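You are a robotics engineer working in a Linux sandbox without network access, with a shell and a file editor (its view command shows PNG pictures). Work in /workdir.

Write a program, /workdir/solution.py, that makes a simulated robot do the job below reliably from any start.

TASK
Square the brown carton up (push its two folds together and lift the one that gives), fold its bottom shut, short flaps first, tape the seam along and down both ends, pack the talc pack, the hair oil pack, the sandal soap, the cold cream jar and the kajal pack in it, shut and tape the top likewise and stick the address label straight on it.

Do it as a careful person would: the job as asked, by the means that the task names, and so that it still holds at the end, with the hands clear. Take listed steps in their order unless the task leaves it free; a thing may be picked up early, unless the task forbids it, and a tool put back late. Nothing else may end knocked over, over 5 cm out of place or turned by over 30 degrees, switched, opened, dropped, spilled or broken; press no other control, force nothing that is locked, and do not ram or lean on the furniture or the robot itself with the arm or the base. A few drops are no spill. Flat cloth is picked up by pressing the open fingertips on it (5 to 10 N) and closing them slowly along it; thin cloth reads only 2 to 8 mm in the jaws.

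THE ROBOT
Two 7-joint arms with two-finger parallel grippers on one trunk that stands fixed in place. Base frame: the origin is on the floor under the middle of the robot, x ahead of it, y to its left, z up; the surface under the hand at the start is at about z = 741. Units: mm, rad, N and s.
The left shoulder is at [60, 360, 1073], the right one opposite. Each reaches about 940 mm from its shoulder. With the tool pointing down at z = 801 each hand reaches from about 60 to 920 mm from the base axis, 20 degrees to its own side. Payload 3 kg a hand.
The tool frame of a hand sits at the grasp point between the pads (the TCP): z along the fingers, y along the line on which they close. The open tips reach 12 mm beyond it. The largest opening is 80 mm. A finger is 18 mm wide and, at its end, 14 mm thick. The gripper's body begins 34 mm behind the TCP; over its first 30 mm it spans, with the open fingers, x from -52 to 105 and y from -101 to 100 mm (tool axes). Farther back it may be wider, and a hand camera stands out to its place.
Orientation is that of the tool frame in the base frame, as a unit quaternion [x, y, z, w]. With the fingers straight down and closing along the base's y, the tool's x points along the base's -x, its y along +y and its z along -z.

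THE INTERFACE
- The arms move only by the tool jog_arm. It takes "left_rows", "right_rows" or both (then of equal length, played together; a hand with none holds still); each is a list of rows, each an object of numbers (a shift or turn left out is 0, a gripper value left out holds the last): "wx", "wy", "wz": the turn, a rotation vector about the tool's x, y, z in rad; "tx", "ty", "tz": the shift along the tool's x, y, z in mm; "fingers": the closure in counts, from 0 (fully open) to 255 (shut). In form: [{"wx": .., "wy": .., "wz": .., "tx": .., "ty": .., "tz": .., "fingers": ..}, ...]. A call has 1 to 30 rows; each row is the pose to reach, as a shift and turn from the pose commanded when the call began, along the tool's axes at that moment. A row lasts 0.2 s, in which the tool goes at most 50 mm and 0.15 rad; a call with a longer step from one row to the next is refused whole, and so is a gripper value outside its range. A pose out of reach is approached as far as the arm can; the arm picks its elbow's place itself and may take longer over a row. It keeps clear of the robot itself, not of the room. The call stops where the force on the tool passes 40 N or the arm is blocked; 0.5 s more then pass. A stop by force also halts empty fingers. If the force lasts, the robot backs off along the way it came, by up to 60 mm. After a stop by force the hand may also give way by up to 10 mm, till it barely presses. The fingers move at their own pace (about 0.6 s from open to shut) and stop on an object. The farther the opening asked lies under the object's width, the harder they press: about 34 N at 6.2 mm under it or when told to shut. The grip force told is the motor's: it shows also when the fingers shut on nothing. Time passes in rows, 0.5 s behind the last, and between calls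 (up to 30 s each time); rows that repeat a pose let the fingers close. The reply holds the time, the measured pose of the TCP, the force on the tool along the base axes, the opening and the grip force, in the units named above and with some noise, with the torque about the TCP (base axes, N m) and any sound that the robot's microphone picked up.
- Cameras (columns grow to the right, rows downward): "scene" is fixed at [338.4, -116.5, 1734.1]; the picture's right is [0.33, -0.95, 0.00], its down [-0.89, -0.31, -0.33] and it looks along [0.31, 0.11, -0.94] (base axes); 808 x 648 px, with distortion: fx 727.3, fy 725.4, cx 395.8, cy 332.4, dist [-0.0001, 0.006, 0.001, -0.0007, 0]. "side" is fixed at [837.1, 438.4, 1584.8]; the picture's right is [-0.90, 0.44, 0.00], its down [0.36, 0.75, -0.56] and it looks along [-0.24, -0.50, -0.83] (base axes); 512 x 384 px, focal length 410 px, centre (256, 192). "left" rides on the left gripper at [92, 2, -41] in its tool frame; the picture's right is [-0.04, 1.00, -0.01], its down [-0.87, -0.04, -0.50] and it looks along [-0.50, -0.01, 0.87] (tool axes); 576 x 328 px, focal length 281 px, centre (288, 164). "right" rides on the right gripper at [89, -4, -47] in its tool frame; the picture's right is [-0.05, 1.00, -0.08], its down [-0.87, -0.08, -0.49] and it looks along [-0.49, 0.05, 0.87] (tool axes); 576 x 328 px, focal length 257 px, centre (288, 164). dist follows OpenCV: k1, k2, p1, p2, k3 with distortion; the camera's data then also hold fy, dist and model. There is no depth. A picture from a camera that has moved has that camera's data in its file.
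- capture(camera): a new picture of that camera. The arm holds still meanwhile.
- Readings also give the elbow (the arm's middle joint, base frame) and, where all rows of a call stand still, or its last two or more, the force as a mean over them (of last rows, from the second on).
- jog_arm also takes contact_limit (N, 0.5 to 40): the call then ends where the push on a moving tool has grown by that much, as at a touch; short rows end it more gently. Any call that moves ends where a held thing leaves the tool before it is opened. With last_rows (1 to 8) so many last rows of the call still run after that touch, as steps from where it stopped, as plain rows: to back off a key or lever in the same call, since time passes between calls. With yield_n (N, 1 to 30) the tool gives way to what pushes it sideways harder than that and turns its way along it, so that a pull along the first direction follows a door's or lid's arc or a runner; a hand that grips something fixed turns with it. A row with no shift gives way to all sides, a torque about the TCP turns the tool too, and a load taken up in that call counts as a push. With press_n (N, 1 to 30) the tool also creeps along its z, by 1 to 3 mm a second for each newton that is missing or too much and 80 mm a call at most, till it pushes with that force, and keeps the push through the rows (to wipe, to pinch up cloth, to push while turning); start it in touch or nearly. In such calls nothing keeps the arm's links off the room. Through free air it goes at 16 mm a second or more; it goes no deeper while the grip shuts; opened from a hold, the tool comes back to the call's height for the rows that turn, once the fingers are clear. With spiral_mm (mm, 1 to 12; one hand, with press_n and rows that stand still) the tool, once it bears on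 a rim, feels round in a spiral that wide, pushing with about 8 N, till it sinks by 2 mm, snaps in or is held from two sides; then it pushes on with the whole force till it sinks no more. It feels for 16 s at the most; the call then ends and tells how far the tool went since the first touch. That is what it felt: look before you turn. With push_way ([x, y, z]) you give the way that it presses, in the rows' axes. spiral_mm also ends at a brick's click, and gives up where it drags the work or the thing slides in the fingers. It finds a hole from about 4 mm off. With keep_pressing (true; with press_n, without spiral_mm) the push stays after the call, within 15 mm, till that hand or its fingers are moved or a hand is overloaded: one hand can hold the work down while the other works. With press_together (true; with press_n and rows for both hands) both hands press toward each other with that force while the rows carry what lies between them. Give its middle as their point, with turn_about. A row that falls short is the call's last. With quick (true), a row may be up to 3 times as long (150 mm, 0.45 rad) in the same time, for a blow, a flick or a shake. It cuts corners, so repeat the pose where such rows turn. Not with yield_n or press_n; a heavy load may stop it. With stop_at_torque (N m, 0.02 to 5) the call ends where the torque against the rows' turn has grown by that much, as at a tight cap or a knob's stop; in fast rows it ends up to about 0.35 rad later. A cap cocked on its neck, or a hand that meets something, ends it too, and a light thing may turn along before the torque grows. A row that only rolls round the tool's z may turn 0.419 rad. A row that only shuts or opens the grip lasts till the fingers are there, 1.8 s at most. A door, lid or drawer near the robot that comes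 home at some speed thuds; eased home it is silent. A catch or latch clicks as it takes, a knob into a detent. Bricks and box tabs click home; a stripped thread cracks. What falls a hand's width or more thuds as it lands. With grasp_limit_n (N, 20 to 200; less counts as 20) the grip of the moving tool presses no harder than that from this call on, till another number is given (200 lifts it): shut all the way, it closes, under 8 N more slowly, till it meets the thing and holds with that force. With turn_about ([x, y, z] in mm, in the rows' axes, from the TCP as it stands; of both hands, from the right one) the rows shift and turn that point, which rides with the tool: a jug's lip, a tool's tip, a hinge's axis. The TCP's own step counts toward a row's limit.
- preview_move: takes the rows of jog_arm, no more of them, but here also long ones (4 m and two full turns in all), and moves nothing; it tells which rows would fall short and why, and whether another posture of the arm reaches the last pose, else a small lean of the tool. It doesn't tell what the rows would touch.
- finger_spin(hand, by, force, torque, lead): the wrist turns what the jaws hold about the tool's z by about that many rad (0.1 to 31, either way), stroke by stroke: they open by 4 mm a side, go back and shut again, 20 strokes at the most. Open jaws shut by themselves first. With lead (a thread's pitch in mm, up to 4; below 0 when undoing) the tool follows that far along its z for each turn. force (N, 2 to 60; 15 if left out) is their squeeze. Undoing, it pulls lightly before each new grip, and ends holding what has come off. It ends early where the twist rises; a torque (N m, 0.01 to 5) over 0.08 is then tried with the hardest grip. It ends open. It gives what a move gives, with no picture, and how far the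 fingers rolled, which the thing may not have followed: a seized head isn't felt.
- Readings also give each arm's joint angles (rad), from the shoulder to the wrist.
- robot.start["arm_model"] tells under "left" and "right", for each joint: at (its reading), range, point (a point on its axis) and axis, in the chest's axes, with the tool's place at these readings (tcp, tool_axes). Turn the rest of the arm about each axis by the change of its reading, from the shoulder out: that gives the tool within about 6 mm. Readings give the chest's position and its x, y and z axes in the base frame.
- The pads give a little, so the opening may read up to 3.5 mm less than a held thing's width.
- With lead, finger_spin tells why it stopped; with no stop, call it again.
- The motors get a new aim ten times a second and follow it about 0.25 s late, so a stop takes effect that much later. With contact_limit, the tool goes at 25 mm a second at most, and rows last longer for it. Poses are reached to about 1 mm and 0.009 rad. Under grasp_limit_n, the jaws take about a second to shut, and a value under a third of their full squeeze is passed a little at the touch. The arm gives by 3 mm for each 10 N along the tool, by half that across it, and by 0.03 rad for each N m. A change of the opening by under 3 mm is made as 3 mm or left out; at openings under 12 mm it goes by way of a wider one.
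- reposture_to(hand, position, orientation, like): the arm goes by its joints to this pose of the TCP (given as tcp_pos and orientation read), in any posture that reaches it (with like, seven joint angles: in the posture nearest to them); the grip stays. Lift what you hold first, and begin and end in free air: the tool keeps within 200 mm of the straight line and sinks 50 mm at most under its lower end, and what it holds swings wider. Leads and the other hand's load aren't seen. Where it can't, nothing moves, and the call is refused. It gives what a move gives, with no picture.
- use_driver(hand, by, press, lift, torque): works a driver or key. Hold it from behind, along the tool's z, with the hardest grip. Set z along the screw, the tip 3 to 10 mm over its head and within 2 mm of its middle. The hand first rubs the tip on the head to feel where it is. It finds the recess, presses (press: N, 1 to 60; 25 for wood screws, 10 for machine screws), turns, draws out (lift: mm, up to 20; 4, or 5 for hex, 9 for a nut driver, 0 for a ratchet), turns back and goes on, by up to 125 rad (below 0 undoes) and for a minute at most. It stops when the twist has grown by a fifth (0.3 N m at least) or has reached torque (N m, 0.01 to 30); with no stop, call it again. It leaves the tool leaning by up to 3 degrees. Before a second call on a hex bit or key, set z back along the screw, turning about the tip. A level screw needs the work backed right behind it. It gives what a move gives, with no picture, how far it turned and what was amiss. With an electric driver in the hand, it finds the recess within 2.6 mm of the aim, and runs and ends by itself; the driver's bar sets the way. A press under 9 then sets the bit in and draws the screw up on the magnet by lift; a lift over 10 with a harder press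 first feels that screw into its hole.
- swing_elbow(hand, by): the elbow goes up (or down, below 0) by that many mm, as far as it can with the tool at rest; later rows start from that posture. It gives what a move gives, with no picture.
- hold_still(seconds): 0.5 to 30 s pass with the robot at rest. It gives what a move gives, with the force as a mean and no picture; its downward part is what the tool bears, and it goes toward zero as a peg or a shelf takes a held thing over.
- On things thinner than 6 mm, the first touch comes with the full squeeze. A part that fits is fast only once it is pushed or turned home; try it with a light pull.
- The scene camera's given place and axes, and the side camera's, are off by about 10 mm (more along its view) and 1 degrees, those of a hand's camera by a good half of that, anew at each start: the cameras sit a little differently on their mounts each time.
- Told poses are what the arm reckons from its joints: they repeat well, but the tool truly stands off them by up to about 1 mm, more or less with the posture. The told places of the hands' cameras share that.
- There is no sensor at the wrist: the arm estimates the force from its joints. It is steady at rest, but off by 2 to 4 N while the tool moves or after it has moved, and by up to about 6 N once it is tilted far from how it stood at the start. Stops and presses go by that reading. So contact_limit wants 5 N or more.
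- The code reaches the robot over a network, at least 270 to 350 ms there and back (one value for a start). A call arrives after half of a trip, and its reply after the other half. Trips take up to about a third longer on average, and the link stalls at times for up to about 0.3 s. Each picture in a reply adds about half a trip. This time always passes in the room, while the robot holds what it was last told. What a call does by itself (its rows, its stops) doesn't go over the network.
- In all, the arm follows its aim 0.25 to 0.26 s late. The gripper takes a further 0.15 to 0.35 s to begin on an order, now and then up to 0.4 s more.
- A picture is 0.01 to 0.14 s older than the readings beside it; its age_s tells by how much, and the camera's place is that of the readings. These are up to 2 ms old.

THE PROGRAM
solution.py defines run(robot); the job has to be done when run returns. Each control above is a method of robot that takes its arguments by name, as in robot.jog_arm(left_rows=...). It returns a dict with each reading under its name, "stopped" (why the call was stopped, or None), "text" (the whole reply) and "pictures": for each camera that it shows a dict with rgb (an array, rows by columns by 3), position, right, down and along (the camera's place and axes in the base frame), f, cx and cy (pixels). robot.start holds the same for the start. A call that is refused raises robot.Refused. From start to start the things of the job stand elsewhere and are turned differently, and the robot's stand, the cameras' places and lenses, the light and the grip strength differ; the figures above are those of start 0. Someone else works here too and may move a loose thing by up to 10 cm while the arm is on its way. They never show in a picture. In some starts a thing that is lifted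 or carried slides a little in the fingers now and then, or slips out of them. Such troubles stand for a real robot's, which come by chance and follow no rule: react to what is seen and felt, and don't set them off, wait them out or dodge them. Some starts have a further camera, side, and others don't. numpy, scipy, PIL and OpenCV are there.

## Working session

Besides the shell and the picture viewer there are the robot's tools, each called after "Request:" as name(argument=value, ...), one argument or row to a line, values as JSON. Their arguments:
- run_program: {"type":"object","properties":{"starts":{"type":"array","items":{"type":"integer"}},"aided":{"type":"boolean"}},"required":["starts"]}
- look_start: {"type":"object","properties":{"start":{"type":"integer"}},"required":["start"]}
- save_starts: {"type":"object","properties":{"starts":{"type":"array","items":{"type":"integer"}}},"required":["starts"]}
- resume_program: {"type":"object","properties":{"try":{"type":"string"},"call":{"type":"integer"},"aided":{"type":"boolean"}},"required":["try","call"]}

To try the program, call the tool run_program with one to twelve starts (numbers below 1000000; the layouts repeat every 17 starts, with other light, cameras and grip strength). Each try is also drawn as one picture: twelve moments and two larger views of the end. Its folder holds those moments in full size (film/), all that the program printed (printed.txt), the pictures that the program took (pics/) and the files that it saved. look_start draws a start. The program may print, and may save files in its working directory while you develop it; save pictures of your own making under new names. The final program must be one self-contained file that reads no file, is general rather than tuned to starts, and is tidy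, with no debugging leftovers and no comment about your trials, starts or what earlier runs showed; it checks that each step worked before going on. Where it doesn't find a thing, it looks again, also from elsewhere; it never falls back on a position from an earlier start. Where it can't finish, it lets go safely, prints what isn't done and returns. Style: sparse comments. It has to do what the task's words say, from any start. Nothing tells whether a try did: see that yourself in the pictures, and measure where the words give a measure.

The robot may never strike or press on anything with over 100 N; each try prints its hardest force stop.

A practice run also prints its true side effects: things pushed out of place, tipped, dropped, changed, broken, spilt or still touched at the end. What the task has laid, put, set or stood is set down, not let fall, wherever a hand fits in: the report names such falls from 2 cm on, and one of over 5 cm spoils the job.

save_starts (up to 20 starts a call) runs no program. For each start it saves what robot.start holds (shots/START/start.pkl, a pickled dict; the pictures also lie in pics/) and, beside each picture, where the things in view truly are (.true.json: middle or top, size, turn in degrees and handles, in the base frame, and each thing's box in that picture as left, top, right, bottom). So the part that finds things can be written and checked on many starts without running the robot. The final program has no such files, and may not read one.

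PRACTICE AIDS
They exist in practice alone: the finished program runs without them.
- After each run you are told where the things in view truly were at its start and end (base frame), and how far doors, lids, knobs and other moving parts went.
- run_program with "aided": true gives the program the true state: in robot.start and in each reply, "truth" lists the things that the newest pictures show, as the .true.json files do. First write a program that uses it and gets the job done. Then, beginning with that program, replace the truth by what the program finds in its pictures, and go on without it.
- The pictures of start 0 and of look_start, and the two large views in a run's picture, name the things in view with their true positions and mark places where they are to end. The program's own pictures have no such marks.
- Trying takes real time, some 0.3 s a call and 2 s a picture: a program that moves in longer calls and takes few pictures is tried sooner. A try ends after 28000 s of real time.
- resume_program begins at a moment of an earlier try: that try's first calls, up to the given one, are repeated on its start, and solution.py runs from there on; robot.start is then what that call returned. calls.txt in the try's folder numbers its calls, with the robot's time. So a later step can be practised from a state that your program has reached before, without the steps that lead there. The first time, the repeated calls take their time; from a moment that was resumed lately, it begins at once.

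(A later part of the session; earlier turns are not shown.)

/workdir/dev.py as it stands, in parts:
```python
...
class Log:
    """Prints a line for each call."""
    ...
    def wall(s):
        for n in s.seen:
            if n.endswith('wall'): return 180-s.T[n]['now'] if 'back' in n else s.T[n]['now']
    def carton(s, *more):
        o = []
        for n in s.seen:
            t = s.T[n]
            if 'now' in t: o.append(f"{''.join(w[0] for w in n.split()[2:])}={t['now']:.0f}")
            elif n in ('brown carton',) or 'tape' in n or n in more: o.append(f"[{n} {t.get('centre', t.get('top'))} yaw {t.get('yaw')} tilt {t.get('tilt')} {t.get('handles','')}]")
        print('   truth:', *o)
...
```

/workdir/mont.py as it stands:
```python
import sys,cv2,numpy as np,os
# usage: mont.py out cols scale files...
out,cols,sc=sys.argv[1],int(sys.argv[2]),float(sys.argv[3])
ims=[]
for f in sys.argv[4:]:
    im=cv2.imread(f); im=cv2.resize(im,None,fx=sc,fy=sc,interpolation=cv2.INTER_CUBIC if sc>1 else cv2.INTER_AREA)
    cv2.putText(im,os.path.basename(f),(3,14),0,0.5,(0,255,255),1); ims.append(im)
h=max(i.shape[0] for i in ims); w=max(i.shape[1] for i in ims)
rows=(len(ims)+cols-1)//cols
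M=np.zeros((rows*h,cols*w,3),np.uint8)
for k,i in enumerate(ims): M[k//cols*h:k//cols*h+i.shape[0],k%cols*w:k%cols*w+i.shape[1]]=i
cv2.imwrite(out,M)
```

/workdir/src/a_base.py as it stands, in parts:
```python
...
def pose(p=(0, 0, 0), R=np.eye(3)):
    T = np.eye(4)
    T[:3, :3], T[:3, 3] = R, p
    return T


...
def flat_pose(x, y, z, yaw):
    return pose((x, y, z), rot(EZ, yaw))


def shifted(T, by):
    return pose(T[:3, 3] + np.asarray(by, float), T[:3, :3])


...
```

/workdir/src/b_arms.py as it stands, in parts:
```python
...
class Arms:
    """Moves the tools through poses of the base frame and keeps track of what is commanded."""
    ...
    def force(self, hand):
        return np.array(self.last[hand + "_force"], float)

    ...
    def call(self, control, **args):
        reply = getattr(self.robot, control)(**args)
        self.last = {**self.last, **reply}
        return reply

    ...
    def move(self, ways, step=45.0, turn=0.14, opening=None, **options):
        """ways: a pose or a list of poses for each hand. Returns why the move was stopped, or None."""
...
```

View /workdir/v/a.png

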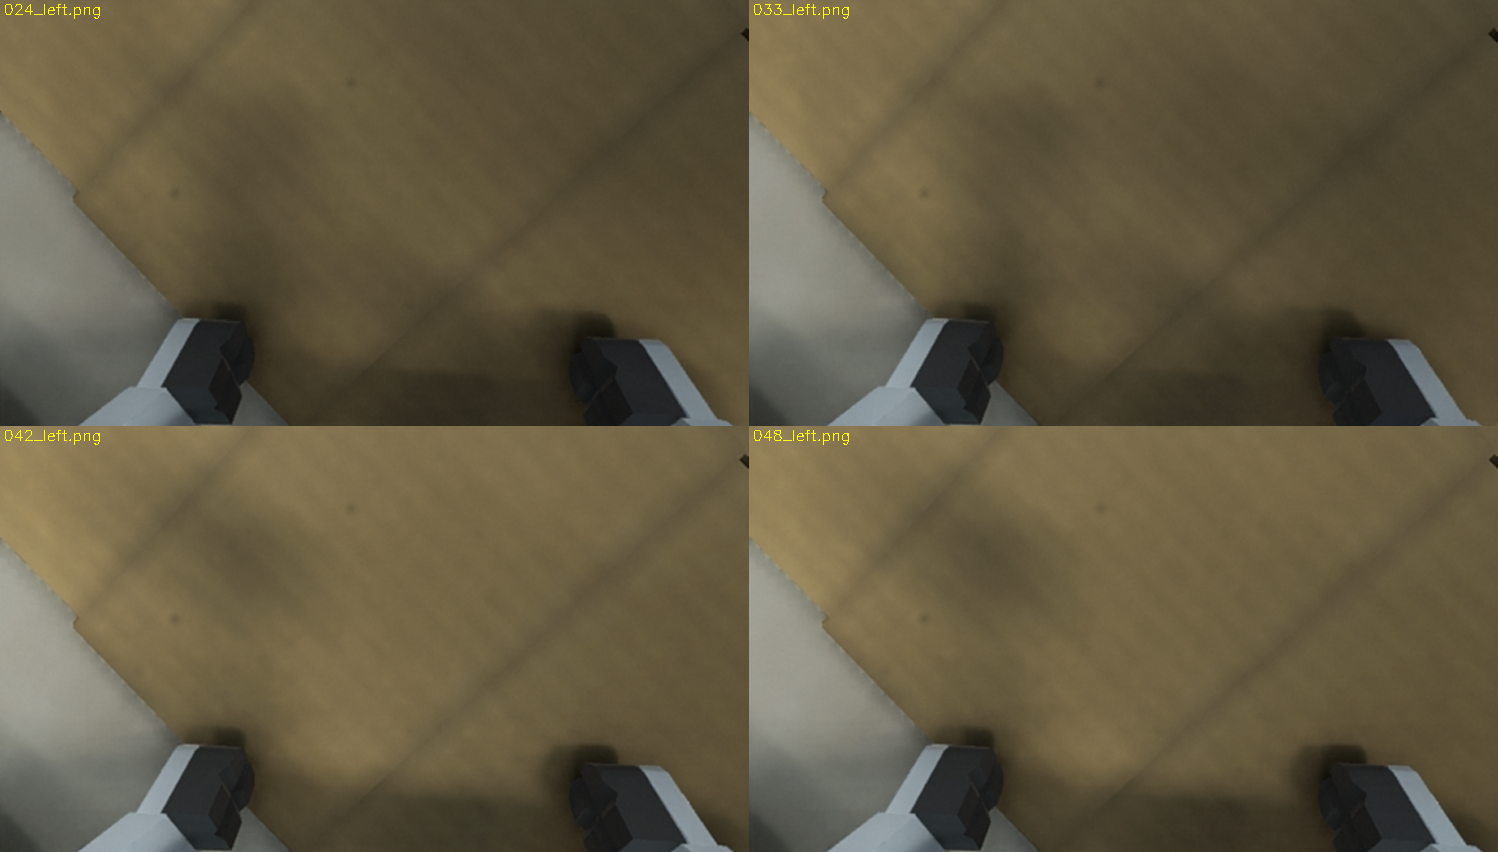

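```bash
cd /workdir && P=runs/016_start14/pics; python mont.py v/a.png 2 1.4 $P/032_side.png $P/041_side.png $P/047_side.png; python mont.py v/b.png 2 0.9 $P/034_scene.png $P/049_scene.png
```

```text
(no output)
```

View /workdir/v/a.png

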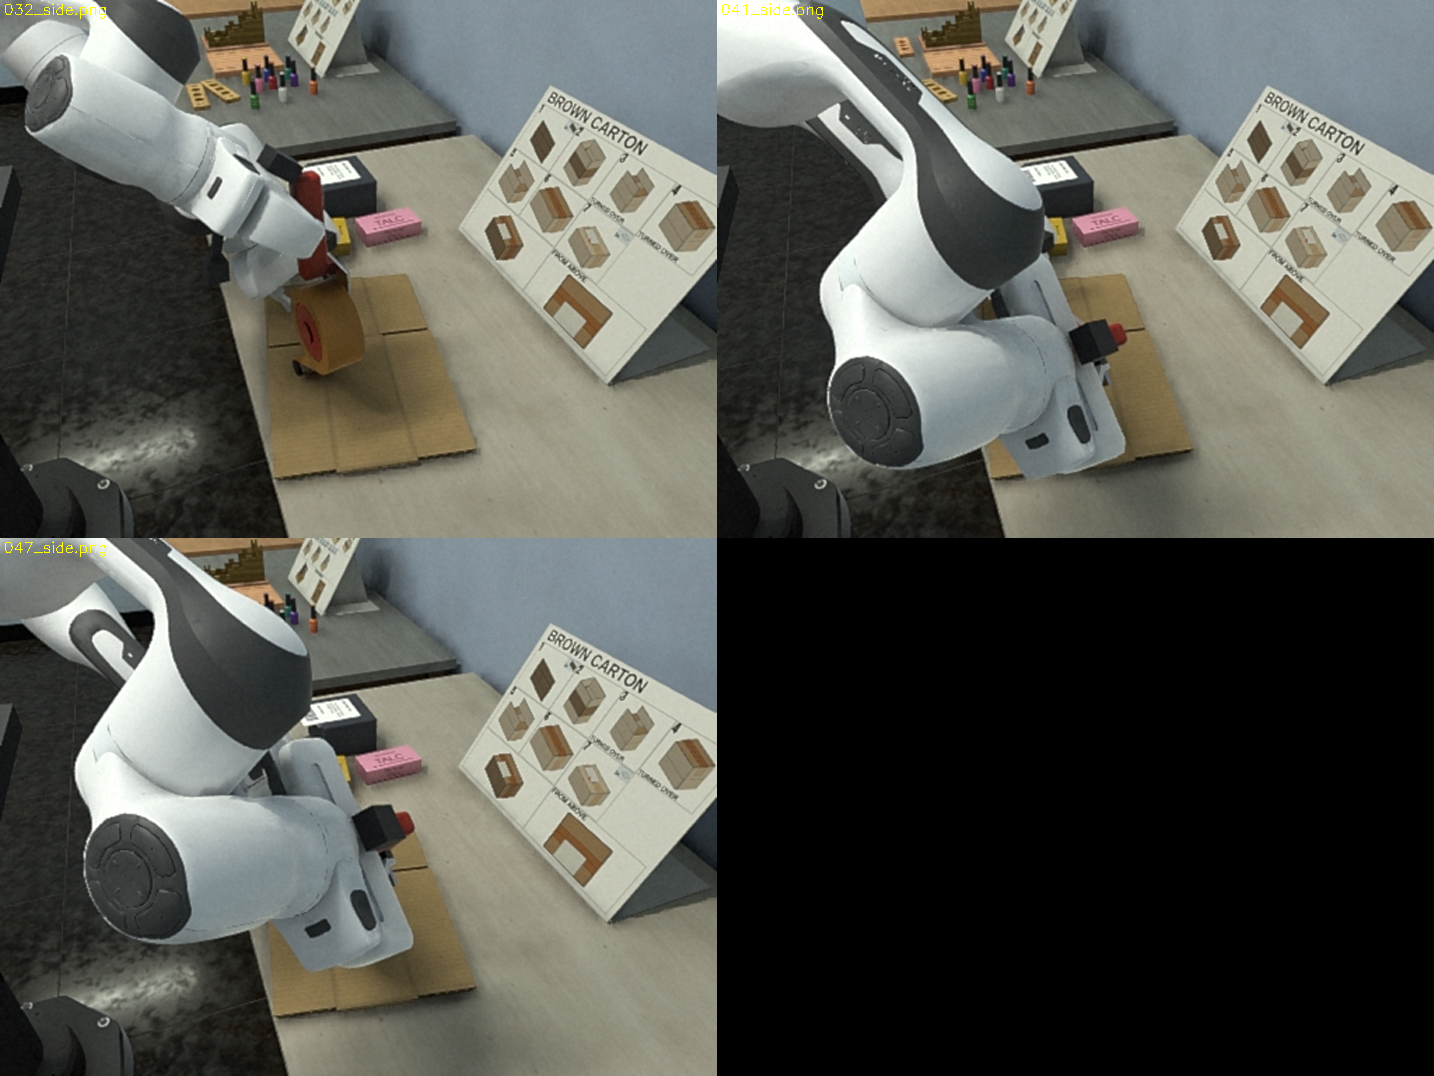

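View /workdir/runs/016_start14/film.png

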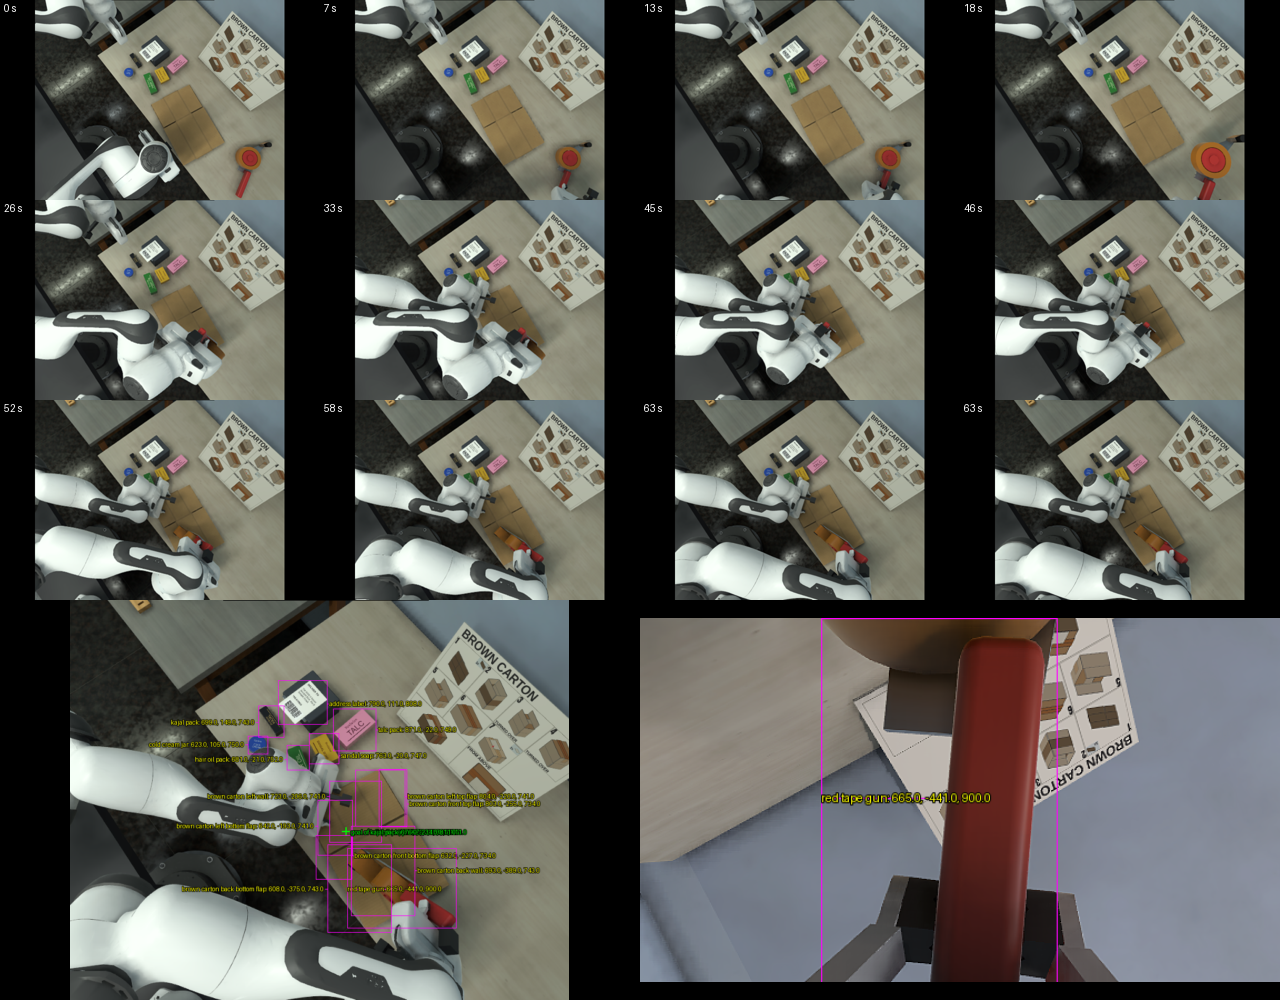

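```bash
cd /workdir && cat runs/016_start14/calls.txt | head -14; cat > solution.py <<'EOF'
import sys; sys.path.insert(0,'/workdir')
from dev import *
def run(robot):
    robot = Log(robot, False); A = Arms(robot)
    def shot(*cs):
        for c in cs: A.call('capture', camera=c)
    H = pose((-5,0,4), rot(EY,-40)@aim(-EZ,EX))
    def gun(p,th,travel=rot(EZ,100)@EX):
        x = -np.cos(rad(th))*travel - np.sin(rad(th))*EZ
        z = np.cross(-EZ,-travel)
        return pose(p,np.column_stack([x,np.cross(z,x),z]))@pose((-234,32,0))@H
    for x0,y0,th,L,dz in ((620,-440,45,110,9),(690,-440,20,110,9),(690,-250,100,-110,7),(690,-260,60,100,8)):
        P=lambda s,z:(x0-0.1736*s,y0+.985*s,z)
        if A.move({'right':gun(P(0,790),th)},step=30): continue
        A.move({'right':gun(P(0,740),th)},contact_limit=5)
        z = (A.cmd['right']@inv(H)@pose((234,-32,0)))[2,3]; print('th',th,'roller z',z)
        for s in (0,L/2,L):
            A.move({'right':gun(P(s,z-dz),th)},step=8)
        shot('side')
        A.move({'right':gun(P(L,z+40),th)},step=8)
        robot.carton()
    A.move({'right':shifted(A.cmd['right'],(-100,-250,150))})
    shot('side','scene')
EOF
```

```text
1 2.5 s jog_arm
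2 2.8 s capture
3 6.7 s reposture_to
4 8.4 s jog_arm
5 11.2 s jog_arm
6 13.2 s jog_arm
7 15.9 s jog_arm
8 16.3 s capture
9 18.2 s jog_arm
10 23.0 s reposture_to
11 26.2 s reposture_to
12 26.6 s capture
13 30.8 s jog_arm
14 33.3 s jog_arm
```

Request:
resume_program(
  try="016_start14",
  call=12,
  aided=true,
)

```text
start 14: the program ran to its end; ended at 83 s after 31 calls; force stops 0; side effects: parcel gun is still touched; picture: runs/017_start14/film.png
truly, at the start (base frame, mm): brown carton middle [717.0, -241.0, 734.0], turned -99.0 degrees; talc pack middle [871.0, -22.0, 749.0], turned 4.0 degrees; brown carton inside top [675.0, -234.0, 811.0], turned -99.0 degrees; hair oil pack middle [681.0, -21.0, 752.0], turned 75.0 degrees; sandal soap middle [763.0, -20.0, 747.0], turned -100.0 degrees; cold cream jar middle [623.0, 105.0, 750.0], turned -47.0 degrees; kajal pack middle [699.0, 149.0, 743.0], turned 87.0 degrees; address label middle [790.0, 111.0, 808.0], turned -88.0 degrees; brown carton back bottom flap middle [607.0, -375.0, 743.0], turned to 0.0 degrees (shut 90.0, open 0.0); brown carton right bottom flap middle [606.0, -410.0, 737.0], turned to -0.0 degrees (shut 90.0, open 0.0); brown carton front bottom flap middle [632.0, -227.0, 734.0], turned to 0.0 degrees (shut 90.0, open 0.0); brown carton back wall middle [693.0, -389.0, 743.0], turned to 178.0 degrees (shut 90.0, open 0.0); brown carton right wall middle [687.0, -423.0, 737.0], turned to 2.0 degrees (shut 90.0, open 0.0); brown carton left bottom flap middle [641.0, -193.0, 741.0], turned to 0.0 degrees (shut 90.0, open 0.0); label feeder middle [816.0, 112.0, 770.0], turned -88.0 degrees; brown carton left wall middle [723.0, -206.0, 741.0], turned to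 2.0 degrees (shut 90.0, open 0.0)
truly, at the end (base frame, mm): brown carton middle [717.0, -241.0, 734.0], turned -99.0 degrees; talc pack middle [871.0, -22.0, 749.0], turned 4.0 degrees; brown carton inside top [675.0, -234.0, 811.0], turned -99.0 degrees; hair oil pack middle [681.0, -21.0, 752.0], turned 75.0 degrees; sandal soap middle [763.0, -20.0, 747.0], turned -100.0 degrees; cold cream jar middle [623.0, 105.0, 750.0], turned -47.0 degrees; kajal pack middle [699.0, 149.0, 743.0], turned 87.0 degrees; address label middle [790.0, 111.0, 808.0], turned -88.0 degrees; red tape gun middle [566.0, -384.0, 1082.0], turned -82.0 degrees; label feeder middle [816.0, 112.0, 770.0], turned -88.0 degrees; brown carton back bottom flap middle [607.0, -375.0, 743.0], turned to 0.4 degrees (shut 90.0, open 0.0); brown carton right bottom flap middle [606.0, -410.0, 737.0], turned to 0.0 degrees (shut 90.0, open 0.0); brown carton front bottom flap middle [632.0, -227.0, 734.0], turned to 0.0 degrees (shut 90.0, open 0.0); brown carton back wall middle [693.0, -389.0, 743.0], turned to 178.0 degrees (shut 90.0, open 0.0); brown carton left bottom flap middle [641.0, -193.0, 741.0], turned to 0.3 degrees (shut 90.0, open 0.0)
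truly, parts that move: brown carton back bottom flap turns from 90 (shut) to 0 (open) degrees: 0 at the start, 0 to 0.6 on the way, 0.4 at the end; brown carton right bottom flap turns from 90 (shut) to 0 (open) degrees: -0 at the start, -0.1 to -0 on the way, 0 at the end; brown carton front bottom flap turns from 90 (shut) to 0 (open) degrees: 0 at the start, 0 to 0 on the way, 0 at the end; brown carton back wall turns from 90 (shut) to 0 (open) degrees: 178 at the start, 178 to 178 on the way, 178 at the end; brown carton right wall turns from 90 (shut) to 0 (open) degrees: 2 at the start, 2 to 2 on the way, 2 at the end; brown carton left bottom flap turns from 90 (shut) to 0 (open) degrees: 0 at the start, 0 to 0.3 on the way, 0.3 at the end; brown carton left wall turns from 90 (shut) to 0 (open) degrees: 2 at the start, 2 to 2 on the way, 2 at the end; brown carton right top flap turns from 90 (shut) to 0 (open) degrees: -0 at the start, -0 to -0 on the way, 0 at the end
590.0, -268.0, 929.0] yaw -80.0 tilt 90 [[576.0, -192.0, 984.0]]] lbf=0 fbf=0 lw=2 bbf=0 rbf=-0 bw=178 ltf=0
  [8] 41.1 jog_arm  R [ 648.3 -228.7  902.2] F[ 1.   1.1 -6.5] w22.0  
  [9] 44.0 jog_arm  R [ 647.7 -229.   862.8] F[ 1.6  0.7 -5.6] w22.0 STOP stopped in row 2 (right hand): touch
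th 20 roller z 755.3562890659252
  [10] 45.0 jog_arm  R [ 647.8 -230.2  860. ] F[ 0.8  2.1 -1.4] w22.0  
  [11] 47.2 jog_arm  R [ 638.7 -176.1  860.3] F[1.6 1.1 1.2] w22.0  
  [12] 49.4 jog_arm  R [ 629.2 -121.4  860.3] F[ 1.4 -0.3  0.1] w22.0  
  [13] None capture side  
  [14] 52.4 jog_arm  R [ 629.8 -121.7  908.2] F[ 1.5  0.7 -5.2] w22.0  
   truth: [brown carton [717.0, -241.0, 734.0] yaw -99.0 tilt 0 ] [red tape gun [651.0, -219.0, 890.0] yaw -80.0 tilt 90 [[634.0, -126.0, 906.0]]] lbf=0 fbf=0 lw=2 ltf=0 ftf=0 bbf=0 bw=178
  [15] 55.8 jog_arm  R [ 698.5 -322.8 1020.1] F[ 0.7  4.5 -6.8] w22.0  
  [16] 58.4 jog_arm  R [ 698.9 -322.6  986.6] F[ 1.7  2.7 -6.1] w22.0 STOP stopped in row 2 (right hand): touch
th 100 roller z 757.119871871651
  [17] 59.5 jog_arm  R [ 699.  -324.   985.2] F[2.4 1.9 4.6] w22.0  
  [18] 61.7 jog_arm  R [ 708.3 -376.5  984.1] F[1.2 3.  5.4] w22.0  
  [19] 63.9 jog_arm  R [ 718.  -430.   984.1] F[-0.2  3.4  4.5] w22.0  
  [20] None capture side  
  [21] 66.5 jog_arm  R [ 717.6 -431.2 1027.1] F[ 0.7  3.5 -7.9] w22.0  
   truth: [brown carton [717.0, -241.0, 734.0] yaw -99.0 tilt 0 ] [red tape gun [720.0, -431.0, 927.0] yaw 106.0 tilt 89 [[721.0, -430.0, 1022.0]]] bw=178 btf=0 rw=2 rtf=0 bbf=0 rbf=0
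  [22] 69.1 jog_arm  R [ 669.3 -171.  1012.9] F[ 1.8  3.  -6.2] w22.0  
  [23] 71.7 jog_arm  R [ 669.4 -170.3  980.6] F[ 2.1  3.1 -5. ] w22.0 STOP stopped in row 2 (right hand): touch
th 60 roller z 758.1345606563523
  [24] 72.7 jog_arm  R [ 669.4 -170.1  978.3] F[1.8 5.1 8.4] w22.0  
  [25] 75.0 jog_arm  R [ 661.  -122.3  976.3] F[0.6 2.1 3.9] w22.0  
  [26] 77.3 jog_arm  R [652.1 -72.7 975.5] F[1.8 3.3 2.4] w22.0  
  [27] None capture side  
  [28] 79.8 jog_arm  R [ 653.   -72.5 1010.1] F[ 1.6  3.3 -8. ] w22.0  right hand out of reach, approached as far as the arm can: row 6 (row 6: the arm would meet the other arm; short by 11.0 mm and 0.0 rad)
   truth: [brown carton [717.0, -241.0, 734.0] yaw -99.0 tilt 0 ] [red tape gun [667.0, -135.0, 933.0] yaw -82.0 tilt 89 [[657.0, -74.0, 1006.0]]] lbf=0 lw=2 fbf=0 ltf=0 ftf=0 bbf=0
  [29] 82.3 jog_arm  R [ 551.5 -322.4 1158.4] F[ 0.6  3.5 -8. ] w22.0  
  [30] None capture side  
  [31] None capture scene
```

```bash
cd /workdir && P=runs/017_start14/pics; python mont.py v/a.png 3 1.0 $(ls $P/*side.png | tail -5)
```

```text
(no output)
```

View /workdir/v/a.png

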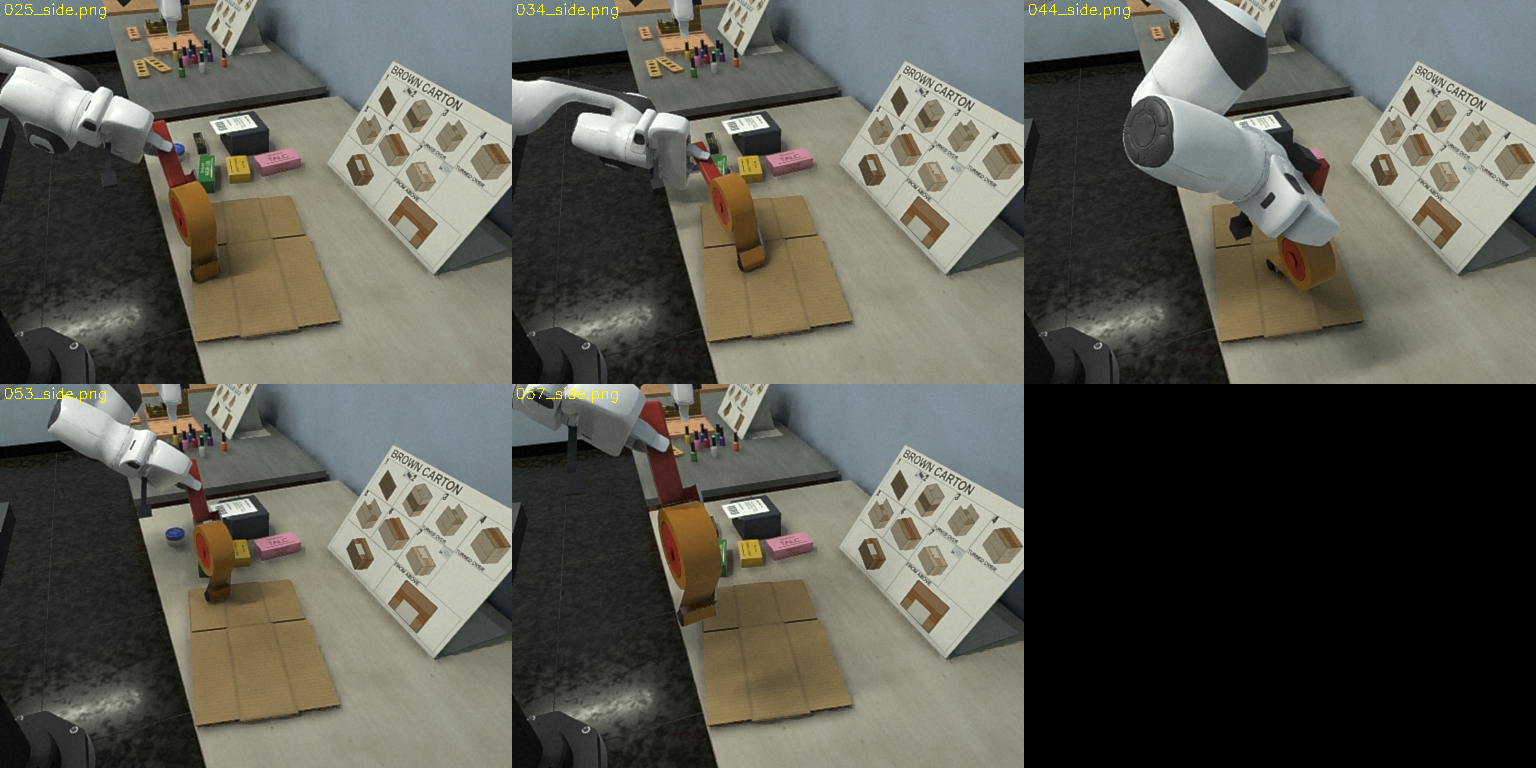

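```bash
cd /workdir
cat runs/010_start13/solution.py; cat runs/011_start13/solution.py; cat runs/011_start13/printed.txt | cut -c1-260 | tail -20; tail -5 runs/011_start13/calls.txt; grep truth runs/010_start13/printed.txt | cut -c1-200
```

```text
import sys; sys.path.insert(0,'/workdir')
from dev import *
def run(robot):
    robot = Log(robot, True); A = Arms(robot)
    zt=733
    ll,lz,rl,rz = 4,2,2,9.5
    t = robot.T['brown carton']
    F = flat_pose(*t['centre'][:2], zt, t['yaw']+90) @ pose((0,-75,0))
    tip = pose((9,0,-12))
    L = lambda y,z: F@pose((0,y,z),rot(EX,-ll) @ aim(-EZ, EY))@tip
    R = lambda y,z: F@pose((0,y,z),rot(EX,rl) @ aim(-EZ, -EY))@tip
    A.move({'left': L(192,18), 'right': R(-192,18)}, step=10)
    A.move({'left': L(192,lz), 'right': R(-192,rz)}, step=2)
    def rep(*a): print(*a,A.force('left'),A.force('right'),robot.wall(),robot.T['brown carton']['tilt'], (inv(F)@A.measured('left')@inv(tip))[:3,3], (inv(F)@A.measured('right')@inv(tip))[:3,3])
    for a,d,sink in ((2,0,0),(2,11,0),(3,11,0),(4,11,0),(6,11,0),(9,9,0),(13,7,0),(20,5,0),(30,4,0),(40,3,0),(50,2,0),(60,2,0),(70,1,0),(80,0,0),(90,0,0)):
        if A.move({'left': L(185-d,lz), 'right': R(-35-150*np.cos(rad(a))+d,rz-5.2+150*np.sin(rad(a))-sink)}, step=1.5 if a<10 else 5): break
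        rep(a,d)
        if a in (20,90): A.call('capture', camera='side')
import sys; sys.path.insert(0,'/workdir')
from dev import *
def run(robot):
    robot = Log(robot, False); A = Arms(robot)
    R0=A.cmd['right']
    for y,z in ((-25,0),(-45,0),(-70,0),(-100,-10),(-130,-30),(-170,-30)):
        A.move({'right': shifted(R0,(0,y,z))}, step=5); robot.carton()
    A.call('capture', camera='side')
    for k in range(2): A.call('hold_still', seconds=10); robot.carton()
  [1] 52.5 jog_arm  R [ 690.2 -353.6  899.6] F[ 0.8 -3.   0.7] w50.0  
   truth: [brown carton [685.0, -268.0, 737.0] yaw -85.0 tilt 1 ] lw=102 rw=102 lbf=0 ltf=0 rbf=-0 bw=78 rtf=-0 bbf=0
  [2] 54.1 jog_arm  R [ 690.3 -372.4  899. ] F[ 1.4 -0.8  0.7] w50.0  
   truth: [brown carton [683.0, -251.0, 735.0] yaw -85.0 tilt 0 ] lw=89 rw=89 ltf=0 lbf=0 rbf=-0 bw=91 rtf=-0 bbf=0
  [3] 56.0 jog_arm  R [ 690.4 -397.   898. ] F[ 0.6 -0.9  0.6] w50.0  
   truth: [brown carton [682.0, -239.0, 735.0] yaw -85.0 tilt 0 ] bw=131 lw=49 rw=49 bbf=0 btf=0 ltf=0 lbf=0 rbf=-0
  [4] 58.3 jog_arm  R [ 691.1 -426.5  887.8] F[ 1.9 -0.6 -0.2] w50.0  
   truth: [brown carton [682.0, -239.0, 735.0] yaw -85.0 tilt 0 ] bw=132 rw=48 lw=48 bbf=0 rbf=-0 ltf=0 lbf=0 btf=0
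  [5] 60.8 jog_arm  R [ 690.9 -456.9  867.9] F[-0.2 -0.9  0.6] w50.0  
   truth: [brown carton [682.0, -239.0, 735.0] yaw -85.0 tilt 0 ] rw=48 lw=48 rbf=-0 bw=132 ltf=0 lbf=0 rtf=-0 bbf=0
  [6] 63.2 jog_arm  R [ 691.9 -497.2  867.4] F[-0.1 -1.2  0.3] w50.0  
   truth: [brown carton [682.0, -239.0, 735.0] yaw -85.0 tilt 0 ] lw=48 rw=48 ltf=0 lbf=0 rbf=-0 rtf=-0 bw=132 ftf=0
  [7] None capture side  
  [8] 74.7 hold_still  L [669.4 -90.1 746.6] F[ 1.1  0.6 -1.4] w50.0 R [ 691.9 -496.9  867.3] F[-0.1 -1.4  0.4] w50.0  
   truth: [brown carton [682.0, -239.0, 735.0] yaw -85.0 tilt 0 ] lw=48 rw=48 ltf=0 lbf=0 rbf=-0 rtf=-0 bw=132 ftf=0
  [9] 85.6 hold_still  L [669.4 -90.1 746.6] F[ 1.2  0.5 -1.6] w50.0 R [ 691.9 -496.9  867.3] F[ 0.  -1.2  0.4] w50.0  
   truth: [brown carton [682.0, -239.0, 735.0] yaw -85.0 tilt 0 ] lw=48 rw=48 ltf=0 lbf=0 rbf=-0 rtf=-0 bw=132 ftf=0
31 60.8 s jog_arm
32 63.2 s jog_arm
33 63.6 s capture
34 74.7 s hold_still
35 85.6 s hold_still
```

```bash
cd /workdir && cat > solution.py <<'EOF'
import sys; sys.path.insert(0,'/workdir')
from dev import *
def run(robot):
    robot = Log(robot, True); A = Arms(robot)
    zt=733
    t = robot.T['brown carton']
    W = flat_pose(*t['centre'][:2], zt, t['yaw']+90)
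    def rep(*a): print(*a,A.force('left'),A.force('right'),robot.wall(),robot.T['brown carton']['centre'],robot.T['brown carton']['yaw'],robot.T['brown carton']['tilt'])
    L = lambda y,z,l: W@pose((0,y,z),rot(EX,-l) @ aim(-EZ, EY))@pose((9,0,-12))
    R = lambda a,dz,dy=0: W@pose((0,-114-150*np.cos(rad(a))+34.6+dy,8+150*np.sin(rad(a))+dz),rot(EX,30)@DOWN)@pose((0,-20,-12))
    A.move({'left':L(116,14,24),'right':[shifted(A.cmd['right'],(0,0,60)),R(48,60,-20),R(48,12,-20)]})
    for a in (48,60,70,80,85):
        A.move({'right':R(a,12)},step=8); rep(a)
    A.move({'right':R(85,-10)},contact_limit=5); dz=A.cmd['right'][2,3]-R(85,0)[2,3]; rep('touch',dz)
    A.move({'right':R(85,dz-2)}); rep('press')
    A.move({'left':L(135,30,24)}); A.move({'left':L(250,250,24)}); rep('left off')
    for a in (90,100,110,120,130,140,130,120,110,100,90,80,70):
        A.move({'right':R(a,dz-2)},step=8); rep(a)
    A.move({'right':R(70,12)},step=8); rep('up')
    for a in (60,50,40):
        A.move({'right':R(a,12)},step=8); rep(a)
    A.call('capture',camera='side')
EOF
```

```text
(no output)
```

Request:
resume_program(
  try="011_start13",
  call=33,
  aided=true,
)

```text
start 13: the program crashed; ended at 64 s after 0 calls; force stops 0; side effects: none; picture: runs/018_start13/film.png
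truly, at the start (base frame, mm): brown carton middle [754.0, -189.0, 735.0], turned -78.0 degrees; talc pack middle [846.0, -1.0, 747.0], turned -8.0 degrees; brown carton inside top [713.0, -198.0, 811.0], turned -78.0 degrees; hair oil pack middle [584.0, 14.0, 750.0], turned 125.0 degrees; sandal soap middle [597.0, 115.0, 746.0], turned 62.0 degrees; cold cream jar middle [683.0, 210.0, 751.0], turned -65.0 degrees; kajal pack middle [746.0, -17.0, 742.0], turned -84.0 degrees; address label middle [827.0, 122.0, 808.0], turned -84.0 degrees; brown carton front bottom flap middle [670.0, -207.0, 735.0], turned to 0.0 degrees (shut 90.0, open 0.0); brown carton left bottom flap middle [666.0, -172.0, 741.0], turned to 0.0 degrees (shut 90.0, open 0.0); brown carton back bottom flap middle [701.0, -353.0, 744.0], turned to 0.0 degrees (shut 90.0, open 0.0); brown carton right bottom flap middle [712.0, -387.0, 737.0], turned to -0.0 degrees (shut 90.0, open 0.0); label feeder middle [853.0, 125.0, 770.0], turned -84.0 degrees; brown carton left wall middle [747.0, -155.0, 741.0], turned to 2.0 degrees (shut 90.0, open 0.0); brown carton back wall middle [785.0, -336.0, 744.0], turned to 178.0 degrees (shut 90.0, open 0.0); brown carton left top flap middle [828.0, -138.0, 741.0], turned to 0.0 degrees (shut 90.0, open 0.0)
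truly, at the end (base frame, mm): brown carton middle [682.0, -239.0, 735.0], turned -85.0 degrees; talc pack middle [846.0, -1.0, 747.0], turned -8.0 degrees; brown carton inside top [640.0, -243.0, 811.0], turned -85.0 degrees; hair oil pack middle [584.0, 14.0, 750.0], turned 125.0 degrees; sandal soap middle [597.0, 115.0, 746.0], turned 62.0 degrees; cold cream jar middle [683.0, 210.0, 751.0], turned -65.0 degrees; kajal pack middle [746.0, -17.0, 742.0], turned -84.0 degrees; address label middle [827.0, 122.0, 808.0], turned -84.0 degrees; brown carton left wall middle [677.0, -178.0, 794.0], turned to 48.4 degrees (shut 90.0, open 0.0); brown carton right wall middle [696.0, -400.0, 791.0], turned to 48.4 degrees (shut 90.0, open 0.0); brown carton left top flap middle [759.0, -171.0, 794.0], turned to 0.0 degrees (shut 90.0, open 0.0); brown carton left bottom flap middle [595.0, -185.0, 794.0], turned to 0.0 degrees (shut 90.0, open 0.0); brown carton right bottom flap middle [614.0, -407.0, 791.0], turned to -0.0 degrees (shut 90.0, open 0.0); brown carton right top flap middle [778.0, -393.0, 791.0], turned to -0.0 degrees (shut 90.0, open 0.0); brown carton back wall middle [691.0, -338.0, 851.0], turned to 131.6 degrees (shut 90.0, open 0.0); brown carton front top flap middle [768.0, -232.0, 735.0], turned to 0.0 degrees (shut 90.0, open 0.0)
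truly, parts that move: brown carton front bottom flap turns from 90 (shut) to 0 (open) degrees: 0 at the start, 0 to 0 on the way, 0 at the end; brown carton left bottom flap turns from 90 (shut) to 0 (open) degrees: 0 at the start, 0 to 0 on the way, 0 at the end; brown carton back bottom flap turns from 90 (shut) to 0 (open) degrees: 0 at the start, 0 to 0 on the way, 0 at the end; brown carton right bottom flap turns from 90 (shut) to 0 (open) degrees: -0 at the start, -0 to -0 on the way, -0 at the end; brown carton left wall turns from 90 (shut) to 0 (open) degrees: 2 at the start, 2 to 106.3 on the way, 48.4 at the end; brown carton back wall turns from 90 (shut) to 0 (open) degrees: 178 at the start, 73.7 to 178 on the way, 131.6 at the end; brown carton left top flap turns from 90 (shut) to 0 (open) degrees: 0 at the start, 0 to 0 on the way, 0 at the end; brown carton right wall turns from 90 (shut) to 0 (open) degrees: 106.3 at the start, 48.4 to 106.3 on the way, 48.4 at the end
Traceback (most recent call last):
  File "solution.py", line 6, in run
    t = robot.T['brown carton']
        ~~~~~~~^^^^^^^^^^^^^^^^
KeyError: 'brown carton'
```

```bash
cd /workdir && sed -i "s/    t = robot.T\['brown carton'\]/    t = robot.T.setdefault('brown carton',dict(centre=[682,-239,735],yaw=-85,tilt=0))/" solution.py
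```

```text
(no output)
```

Request:
resume_program(
  try="011_start13",
  call=33,
  aided=true,
)

```text
start 13: the program ran to its end; ended at 111 s after 28 calls; force stops 0; side effects: none; picture: runs/019_start13/film.png
truly, at the start (base frame, mm): brown carton middle [754.0, -189.0, 735.0], turned -78.0 degrees; talc pack middle [846.0, -1.0, 747.0], turned -8.0 degrees; brown carton inside top [713.0, -198.0, 811.0], turned -78.0 degrees; hair oil pack middle [584.0, 14.0, 750.0], turned 125.0 degrees; sandal soap middle [597.0, 115.0, 746.0], turned 62.0 degrees; cold cream jar middle [683.0, 210.0, 751.0], turned -65.0 degrees; kajal pack middle [746.0, -17.0, 742.0], turned -84.0 degrees; address label middle [827.0, 122.0, 808.0], turned -84.0 degrees; brown carton front bottom flap middle [670.0, -207.0, 735.0], turned to 0.0 degrees (shut 90.0, open 0.0); brown carton left bottom flap middle [666.0, -172.0, 741.0], turned to 0.0 degrees (shut 90.0, open 0.0); brown carton back bottom flap middle [701.0, -353.0, 744.0], turned to 0.0 degrees (shut 90.0, open 0.0); brown carton right bottom flap middle [712.0, -387.0, 737.0], turned to -0.0 degrees (shut 90.0, open 0.0); label feeder middle [853.0, 125.0, 770.0], turned -84.0 degrees; brown carton left wall middle [747.0, -155.0, 741.0], turned to 2.0 degrees (shut 90.0, open 0.0); brown carton back wall middle [785.0, -336.0, 744.0], turned to 178.0 degrees (shut 90.0, open 0.0); brown carton left top flap middle [828.0, -138.0, 741.0], turned to 0.0 degrees (shut 90.0, open 0.0)
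truly, at the end (base frame, mm): brown carton middle [672.0, -147.0, 735.0], turned -84.0 degrees; talc pack middle [846.0, -1.0, 747.0], turned -8.0 degrees; brown carton inside top [630.0, -151.0, 811.0], turned -84.0 degrees; hair oil pack middle [584.0, 14.0, 750.0], turned 125.0 degrees; sandal soap middle [597.0, 115.0, 746.0], turned 62.0 degrees; cold cream jar middle [683.0, 210.0, 751.0], turned -65.0 degrees; kajal pack middle [744.0, 9.0, 742.0], turned -84.0 degrees; address label middle [827.0, 122.0, 808.0], turned -84.0 degrees; brown carton right wall middle [689.0, -325.0, 767.0], turned to 25.7 degrees (shut 90.0, open 0.0); brown carton right bottom flap middle [607.0, -333.0, 767.0], turned to -0.0 degrees (shut 90.0, open 0.0); brown carton right top flap middle [771.0, -317.0, 767.0], turned to -0.0 degrees (shut 90.0, open 0.0); brown carton back wall middle [685.0, -282.0, 804.0], turned to 154.3 degrees (shut 90.0, open 0.0); brown carton back bottom flap middle [599.0, -290.0, 804.0], turned to 0.0 degrees (shut 90.0, open 0.0); brown carton back top flap middle [771.0, -273.0, 804.0], turned to 0.0 degrees (shut 90.0, open 0.0); red tape gun middle [831.0, -618.0, 762.0], turned 63.0 degrees; brown carton left wall middle [668.0, -104.0, 771.0], turned to 25.7 degrees (shut 90.0, open 0.0)
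truly, parts that move: brown carton front bottom flap turns from 90 (shut) to 0 (open) degrees: 0 at the start, 0 to 0.1 on the way, 0.1 at the end; brown carton left bottom flap turns from 90 (shut) to 0 (open) degrees: 0 at the start, 0 to 0 on the way, 0 at the end; brown carton back bottom flap turns from 90 (shut) to 0 (open) degrees: 0 at the start, 0 to 0 on the way, 0 at the end; brown carton right bottom flap turns from 90 (shut) to 0 (open) degrees: -0 at the start, -0 to -0 on the way, -0 at the end; brown carton left wall turns from 90 (shut) to 0 (open) degrees: 2 at the start, 2 to 48.5 on the way, 25.7 at the end; brown carton back wall turns from 90 (shut) to 0 (open) degrees: 178 at the start, 131.5 to 178 on the way, 154.3 at the end; brown carton left top flap turns from 90 (shut) to 0 (open) degrees: 0 at the start, 0 to 0 on the way, 0 at the end; brown carton right wall turns from 90 (shut) to 0 (open) degrees: 48.4 at the start, 21.5 to 48.5 on the way, 25.7 at the end
48 [-0.8 -1.1  0.6] [ 0.6 -1.4  3.1] 48.4 [682.0, -239.0, 735.0] -85.0 0
60 [-0.6 -0.9  0.4] [-1.2 -1.3  2.2] 48.5 [681.0, -233.0, 735.0] -85.0 0
70 [-1.1 -0.3  0.1] [ 1.1 -2.8  2.2] 48.4 [681.0, -233.0, 735.0] -85.0 0
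80 [-0.7 -0.4 -0.1] [ 1.3 -3.   1.2] 48.400000000000006 [681.0, -233.0, 735.0] -85.0 0
85 [-0.7 -0.4 -0.3] [-0.4 -3.   1.8] 48.400000000000006 [681.0, -233.0, 735.0] -85.0 0
touch -10.0 [-0.8 -0.1  0.1] [ 0.  -2.2  3.6] 47.30000000000001 [681.0, -231.0, 735.0] -85.0 0
press [-0.6 -0.4  0. ] [-0.1 -2.2  3.4] 46.0 [681.0, -229.0, 735.0] -85.0 0
left off [ 0.4  0.1 -0.1] [ 1.2 -2.3  2.1] 45.69999999999999 [681.0, -228.0, 735.0] -85.0 0
90 [ 0.1  0.8 -0.9] [ 0.9 -1.5  2. ] 45.69999999999999 [681.0, -228.0, 735.0] -85.0 0
100 [ 0.   0.9 -0.9] [ 1.1 -2.1  2.5] 45.0 [680.0, -225.0, 735.0] -85.0 0
110 [ 0.2  0.9 -0.9] [ 0.7 -1.4  3.5] 41.69999999999999 [678.0, -203.0, 735.0] -85.0 0
120 [ 0.1  0.3 -0.6] [ 0.9 -2.4  3. ] 35.80000000000001 [675.0, -180.0, 735.0] -84.0 0
130 [ 0.5 -0.2 -1.1] [ 1.  -1.5  2.5] 29.19999999999999 [673.0, -162.0, 735.0] -84.0 0
140 [ 0.6 -0.2 -1.2] [ 0.9 -2.5  3.9] 21.5 [672.0, -147.0, 735.0] -84.0 0
130 [ 0.5 -0.1 -0.6] [ 0.2 -2.   2.4] 25.69999999999999 [672.0, -147.0, 735.0] -84.0 0
120 [ 0.3  0.  -0.4] [-0.5 -0.9  2.7] 25.69999999999999 [672.0, -147.0, 735.0] -84.0 0
110 [ 0.8 -0.4 -0.4] [ 1.6 -2.8  2. ] 25.69999999999999 [672.0, -147.0, 735.0] -84.0 0
100 [ 0.6 -0.3 -0.5] [ 0.6 -1.   3. ] 25.69999999999999 [672.0, -147.0, 735.0] -84.0 0
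90 [ 0.6 -0.2 -0.5] [ 1.9 -1.1  0.7] 25.69999999999999 [672.0, -147.0, 735.0] -84.0 0
80 [ 0.5 -0.3 -0.6] [ 1.2 -2.2  1.1] 25.69999999999999 [672.0, -147.0, 735.0] -84.0 0
70 [ 0.4 -0.1 -0.6] [ 0.4 -2.2  0.9] 25.7 [672.0, -147.0, 735.0] -84.0 0
up [ 0.3 -0.2 -0.6] [ 0.1 -2.   1.8] 25.69999999999999 [672.0, -147.0, 735.0] -84.0 0
60 [ 0.4 -0.2 -0.6] [ 0.2 -1.8  2.8] 25.7 [672.0, -147.0, 735.0] -84.0 0
50 [ 0.5 -0.2 -0.6] [ 0.3 -2.4  3.7] 25.7 [672.0, -147.0, 735.0] -84.0 0
40 [ 0.3  0.3 -0.3] [ 0.9 -0.9  3.2] 25.7 [672.0, -147.0, 735.0] -84.0 0
```

```bash
cd /workdir && cat > solution.py <<'EOF'
import sys; sys.path.insert(0,'/workdir')
from dev import *
def run(robot):
    robot = Log(robot, True); A = Arms(robot)
    zt=733
    t = robot.T.setdefault('brown carton',dict(centre=[682,-239,735],yaw=-85,tilt=0))
    W = flat_pose(*t['centre'][:2], zt, t['yaw']+90)
    def rep(*a): print(*a,A.force('left'),A.force('right'),robot.wall(),robot.T['brown carton']['centre'],robot.T['brown carton']['yaw'],robot.T['brown carton']['tilt'])
    L = lambda y,z,l: W@pose((0,y,z),rot(EX,-l) @ aim(-EZ, EY))@pose((9,0,-12))
    R = lambda a,dz,dy=0: W@pose((0,-114-150*np.cos(rad(a))+52+dy,8+150*np.sin(rad(a))+dz),rot(EX,30)@DOWN)@pose((0,-30,-12))
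    A.move({'left':L(113,10,24),'right':[shifted(A.cmd['right'],(0,0,60)),R(48,60,-20),R(48,8,-20)]},opening=60)
    for a in (48,60,70,80,85):
        A.move({'right':R(a,8,14/np.tan(rad(a)))},step=8); rep(a)
    A.call('capture',camera='side')
    assert robot.wall()>70
    A.move({'right':R(85,-10)},contact_limit=5); dz=A.cmd['right'][2,3]-R(85,0)[2,3]; rep('touch',dz)
    A.move({'right':R(85,dz-2)}); rep('press')
    A.move({'left':L(135,30,24)}); A.move({'left':L(250,250,24)}); rep('left off')
    for a in (90,100,110,120,130,140,130,120,110,100,90,80,70):
        A.move({'right':R(a,dz-2)},step=8); rep(a)
    A.move({'right':R(70,8)},step=8); rep('up')
    for a in (60,50,40):
        A.move({'right':R(a,8)},step=8); rep(a)
    A.call('capture',camera='side')
EOF
```

```text
(no output)
```

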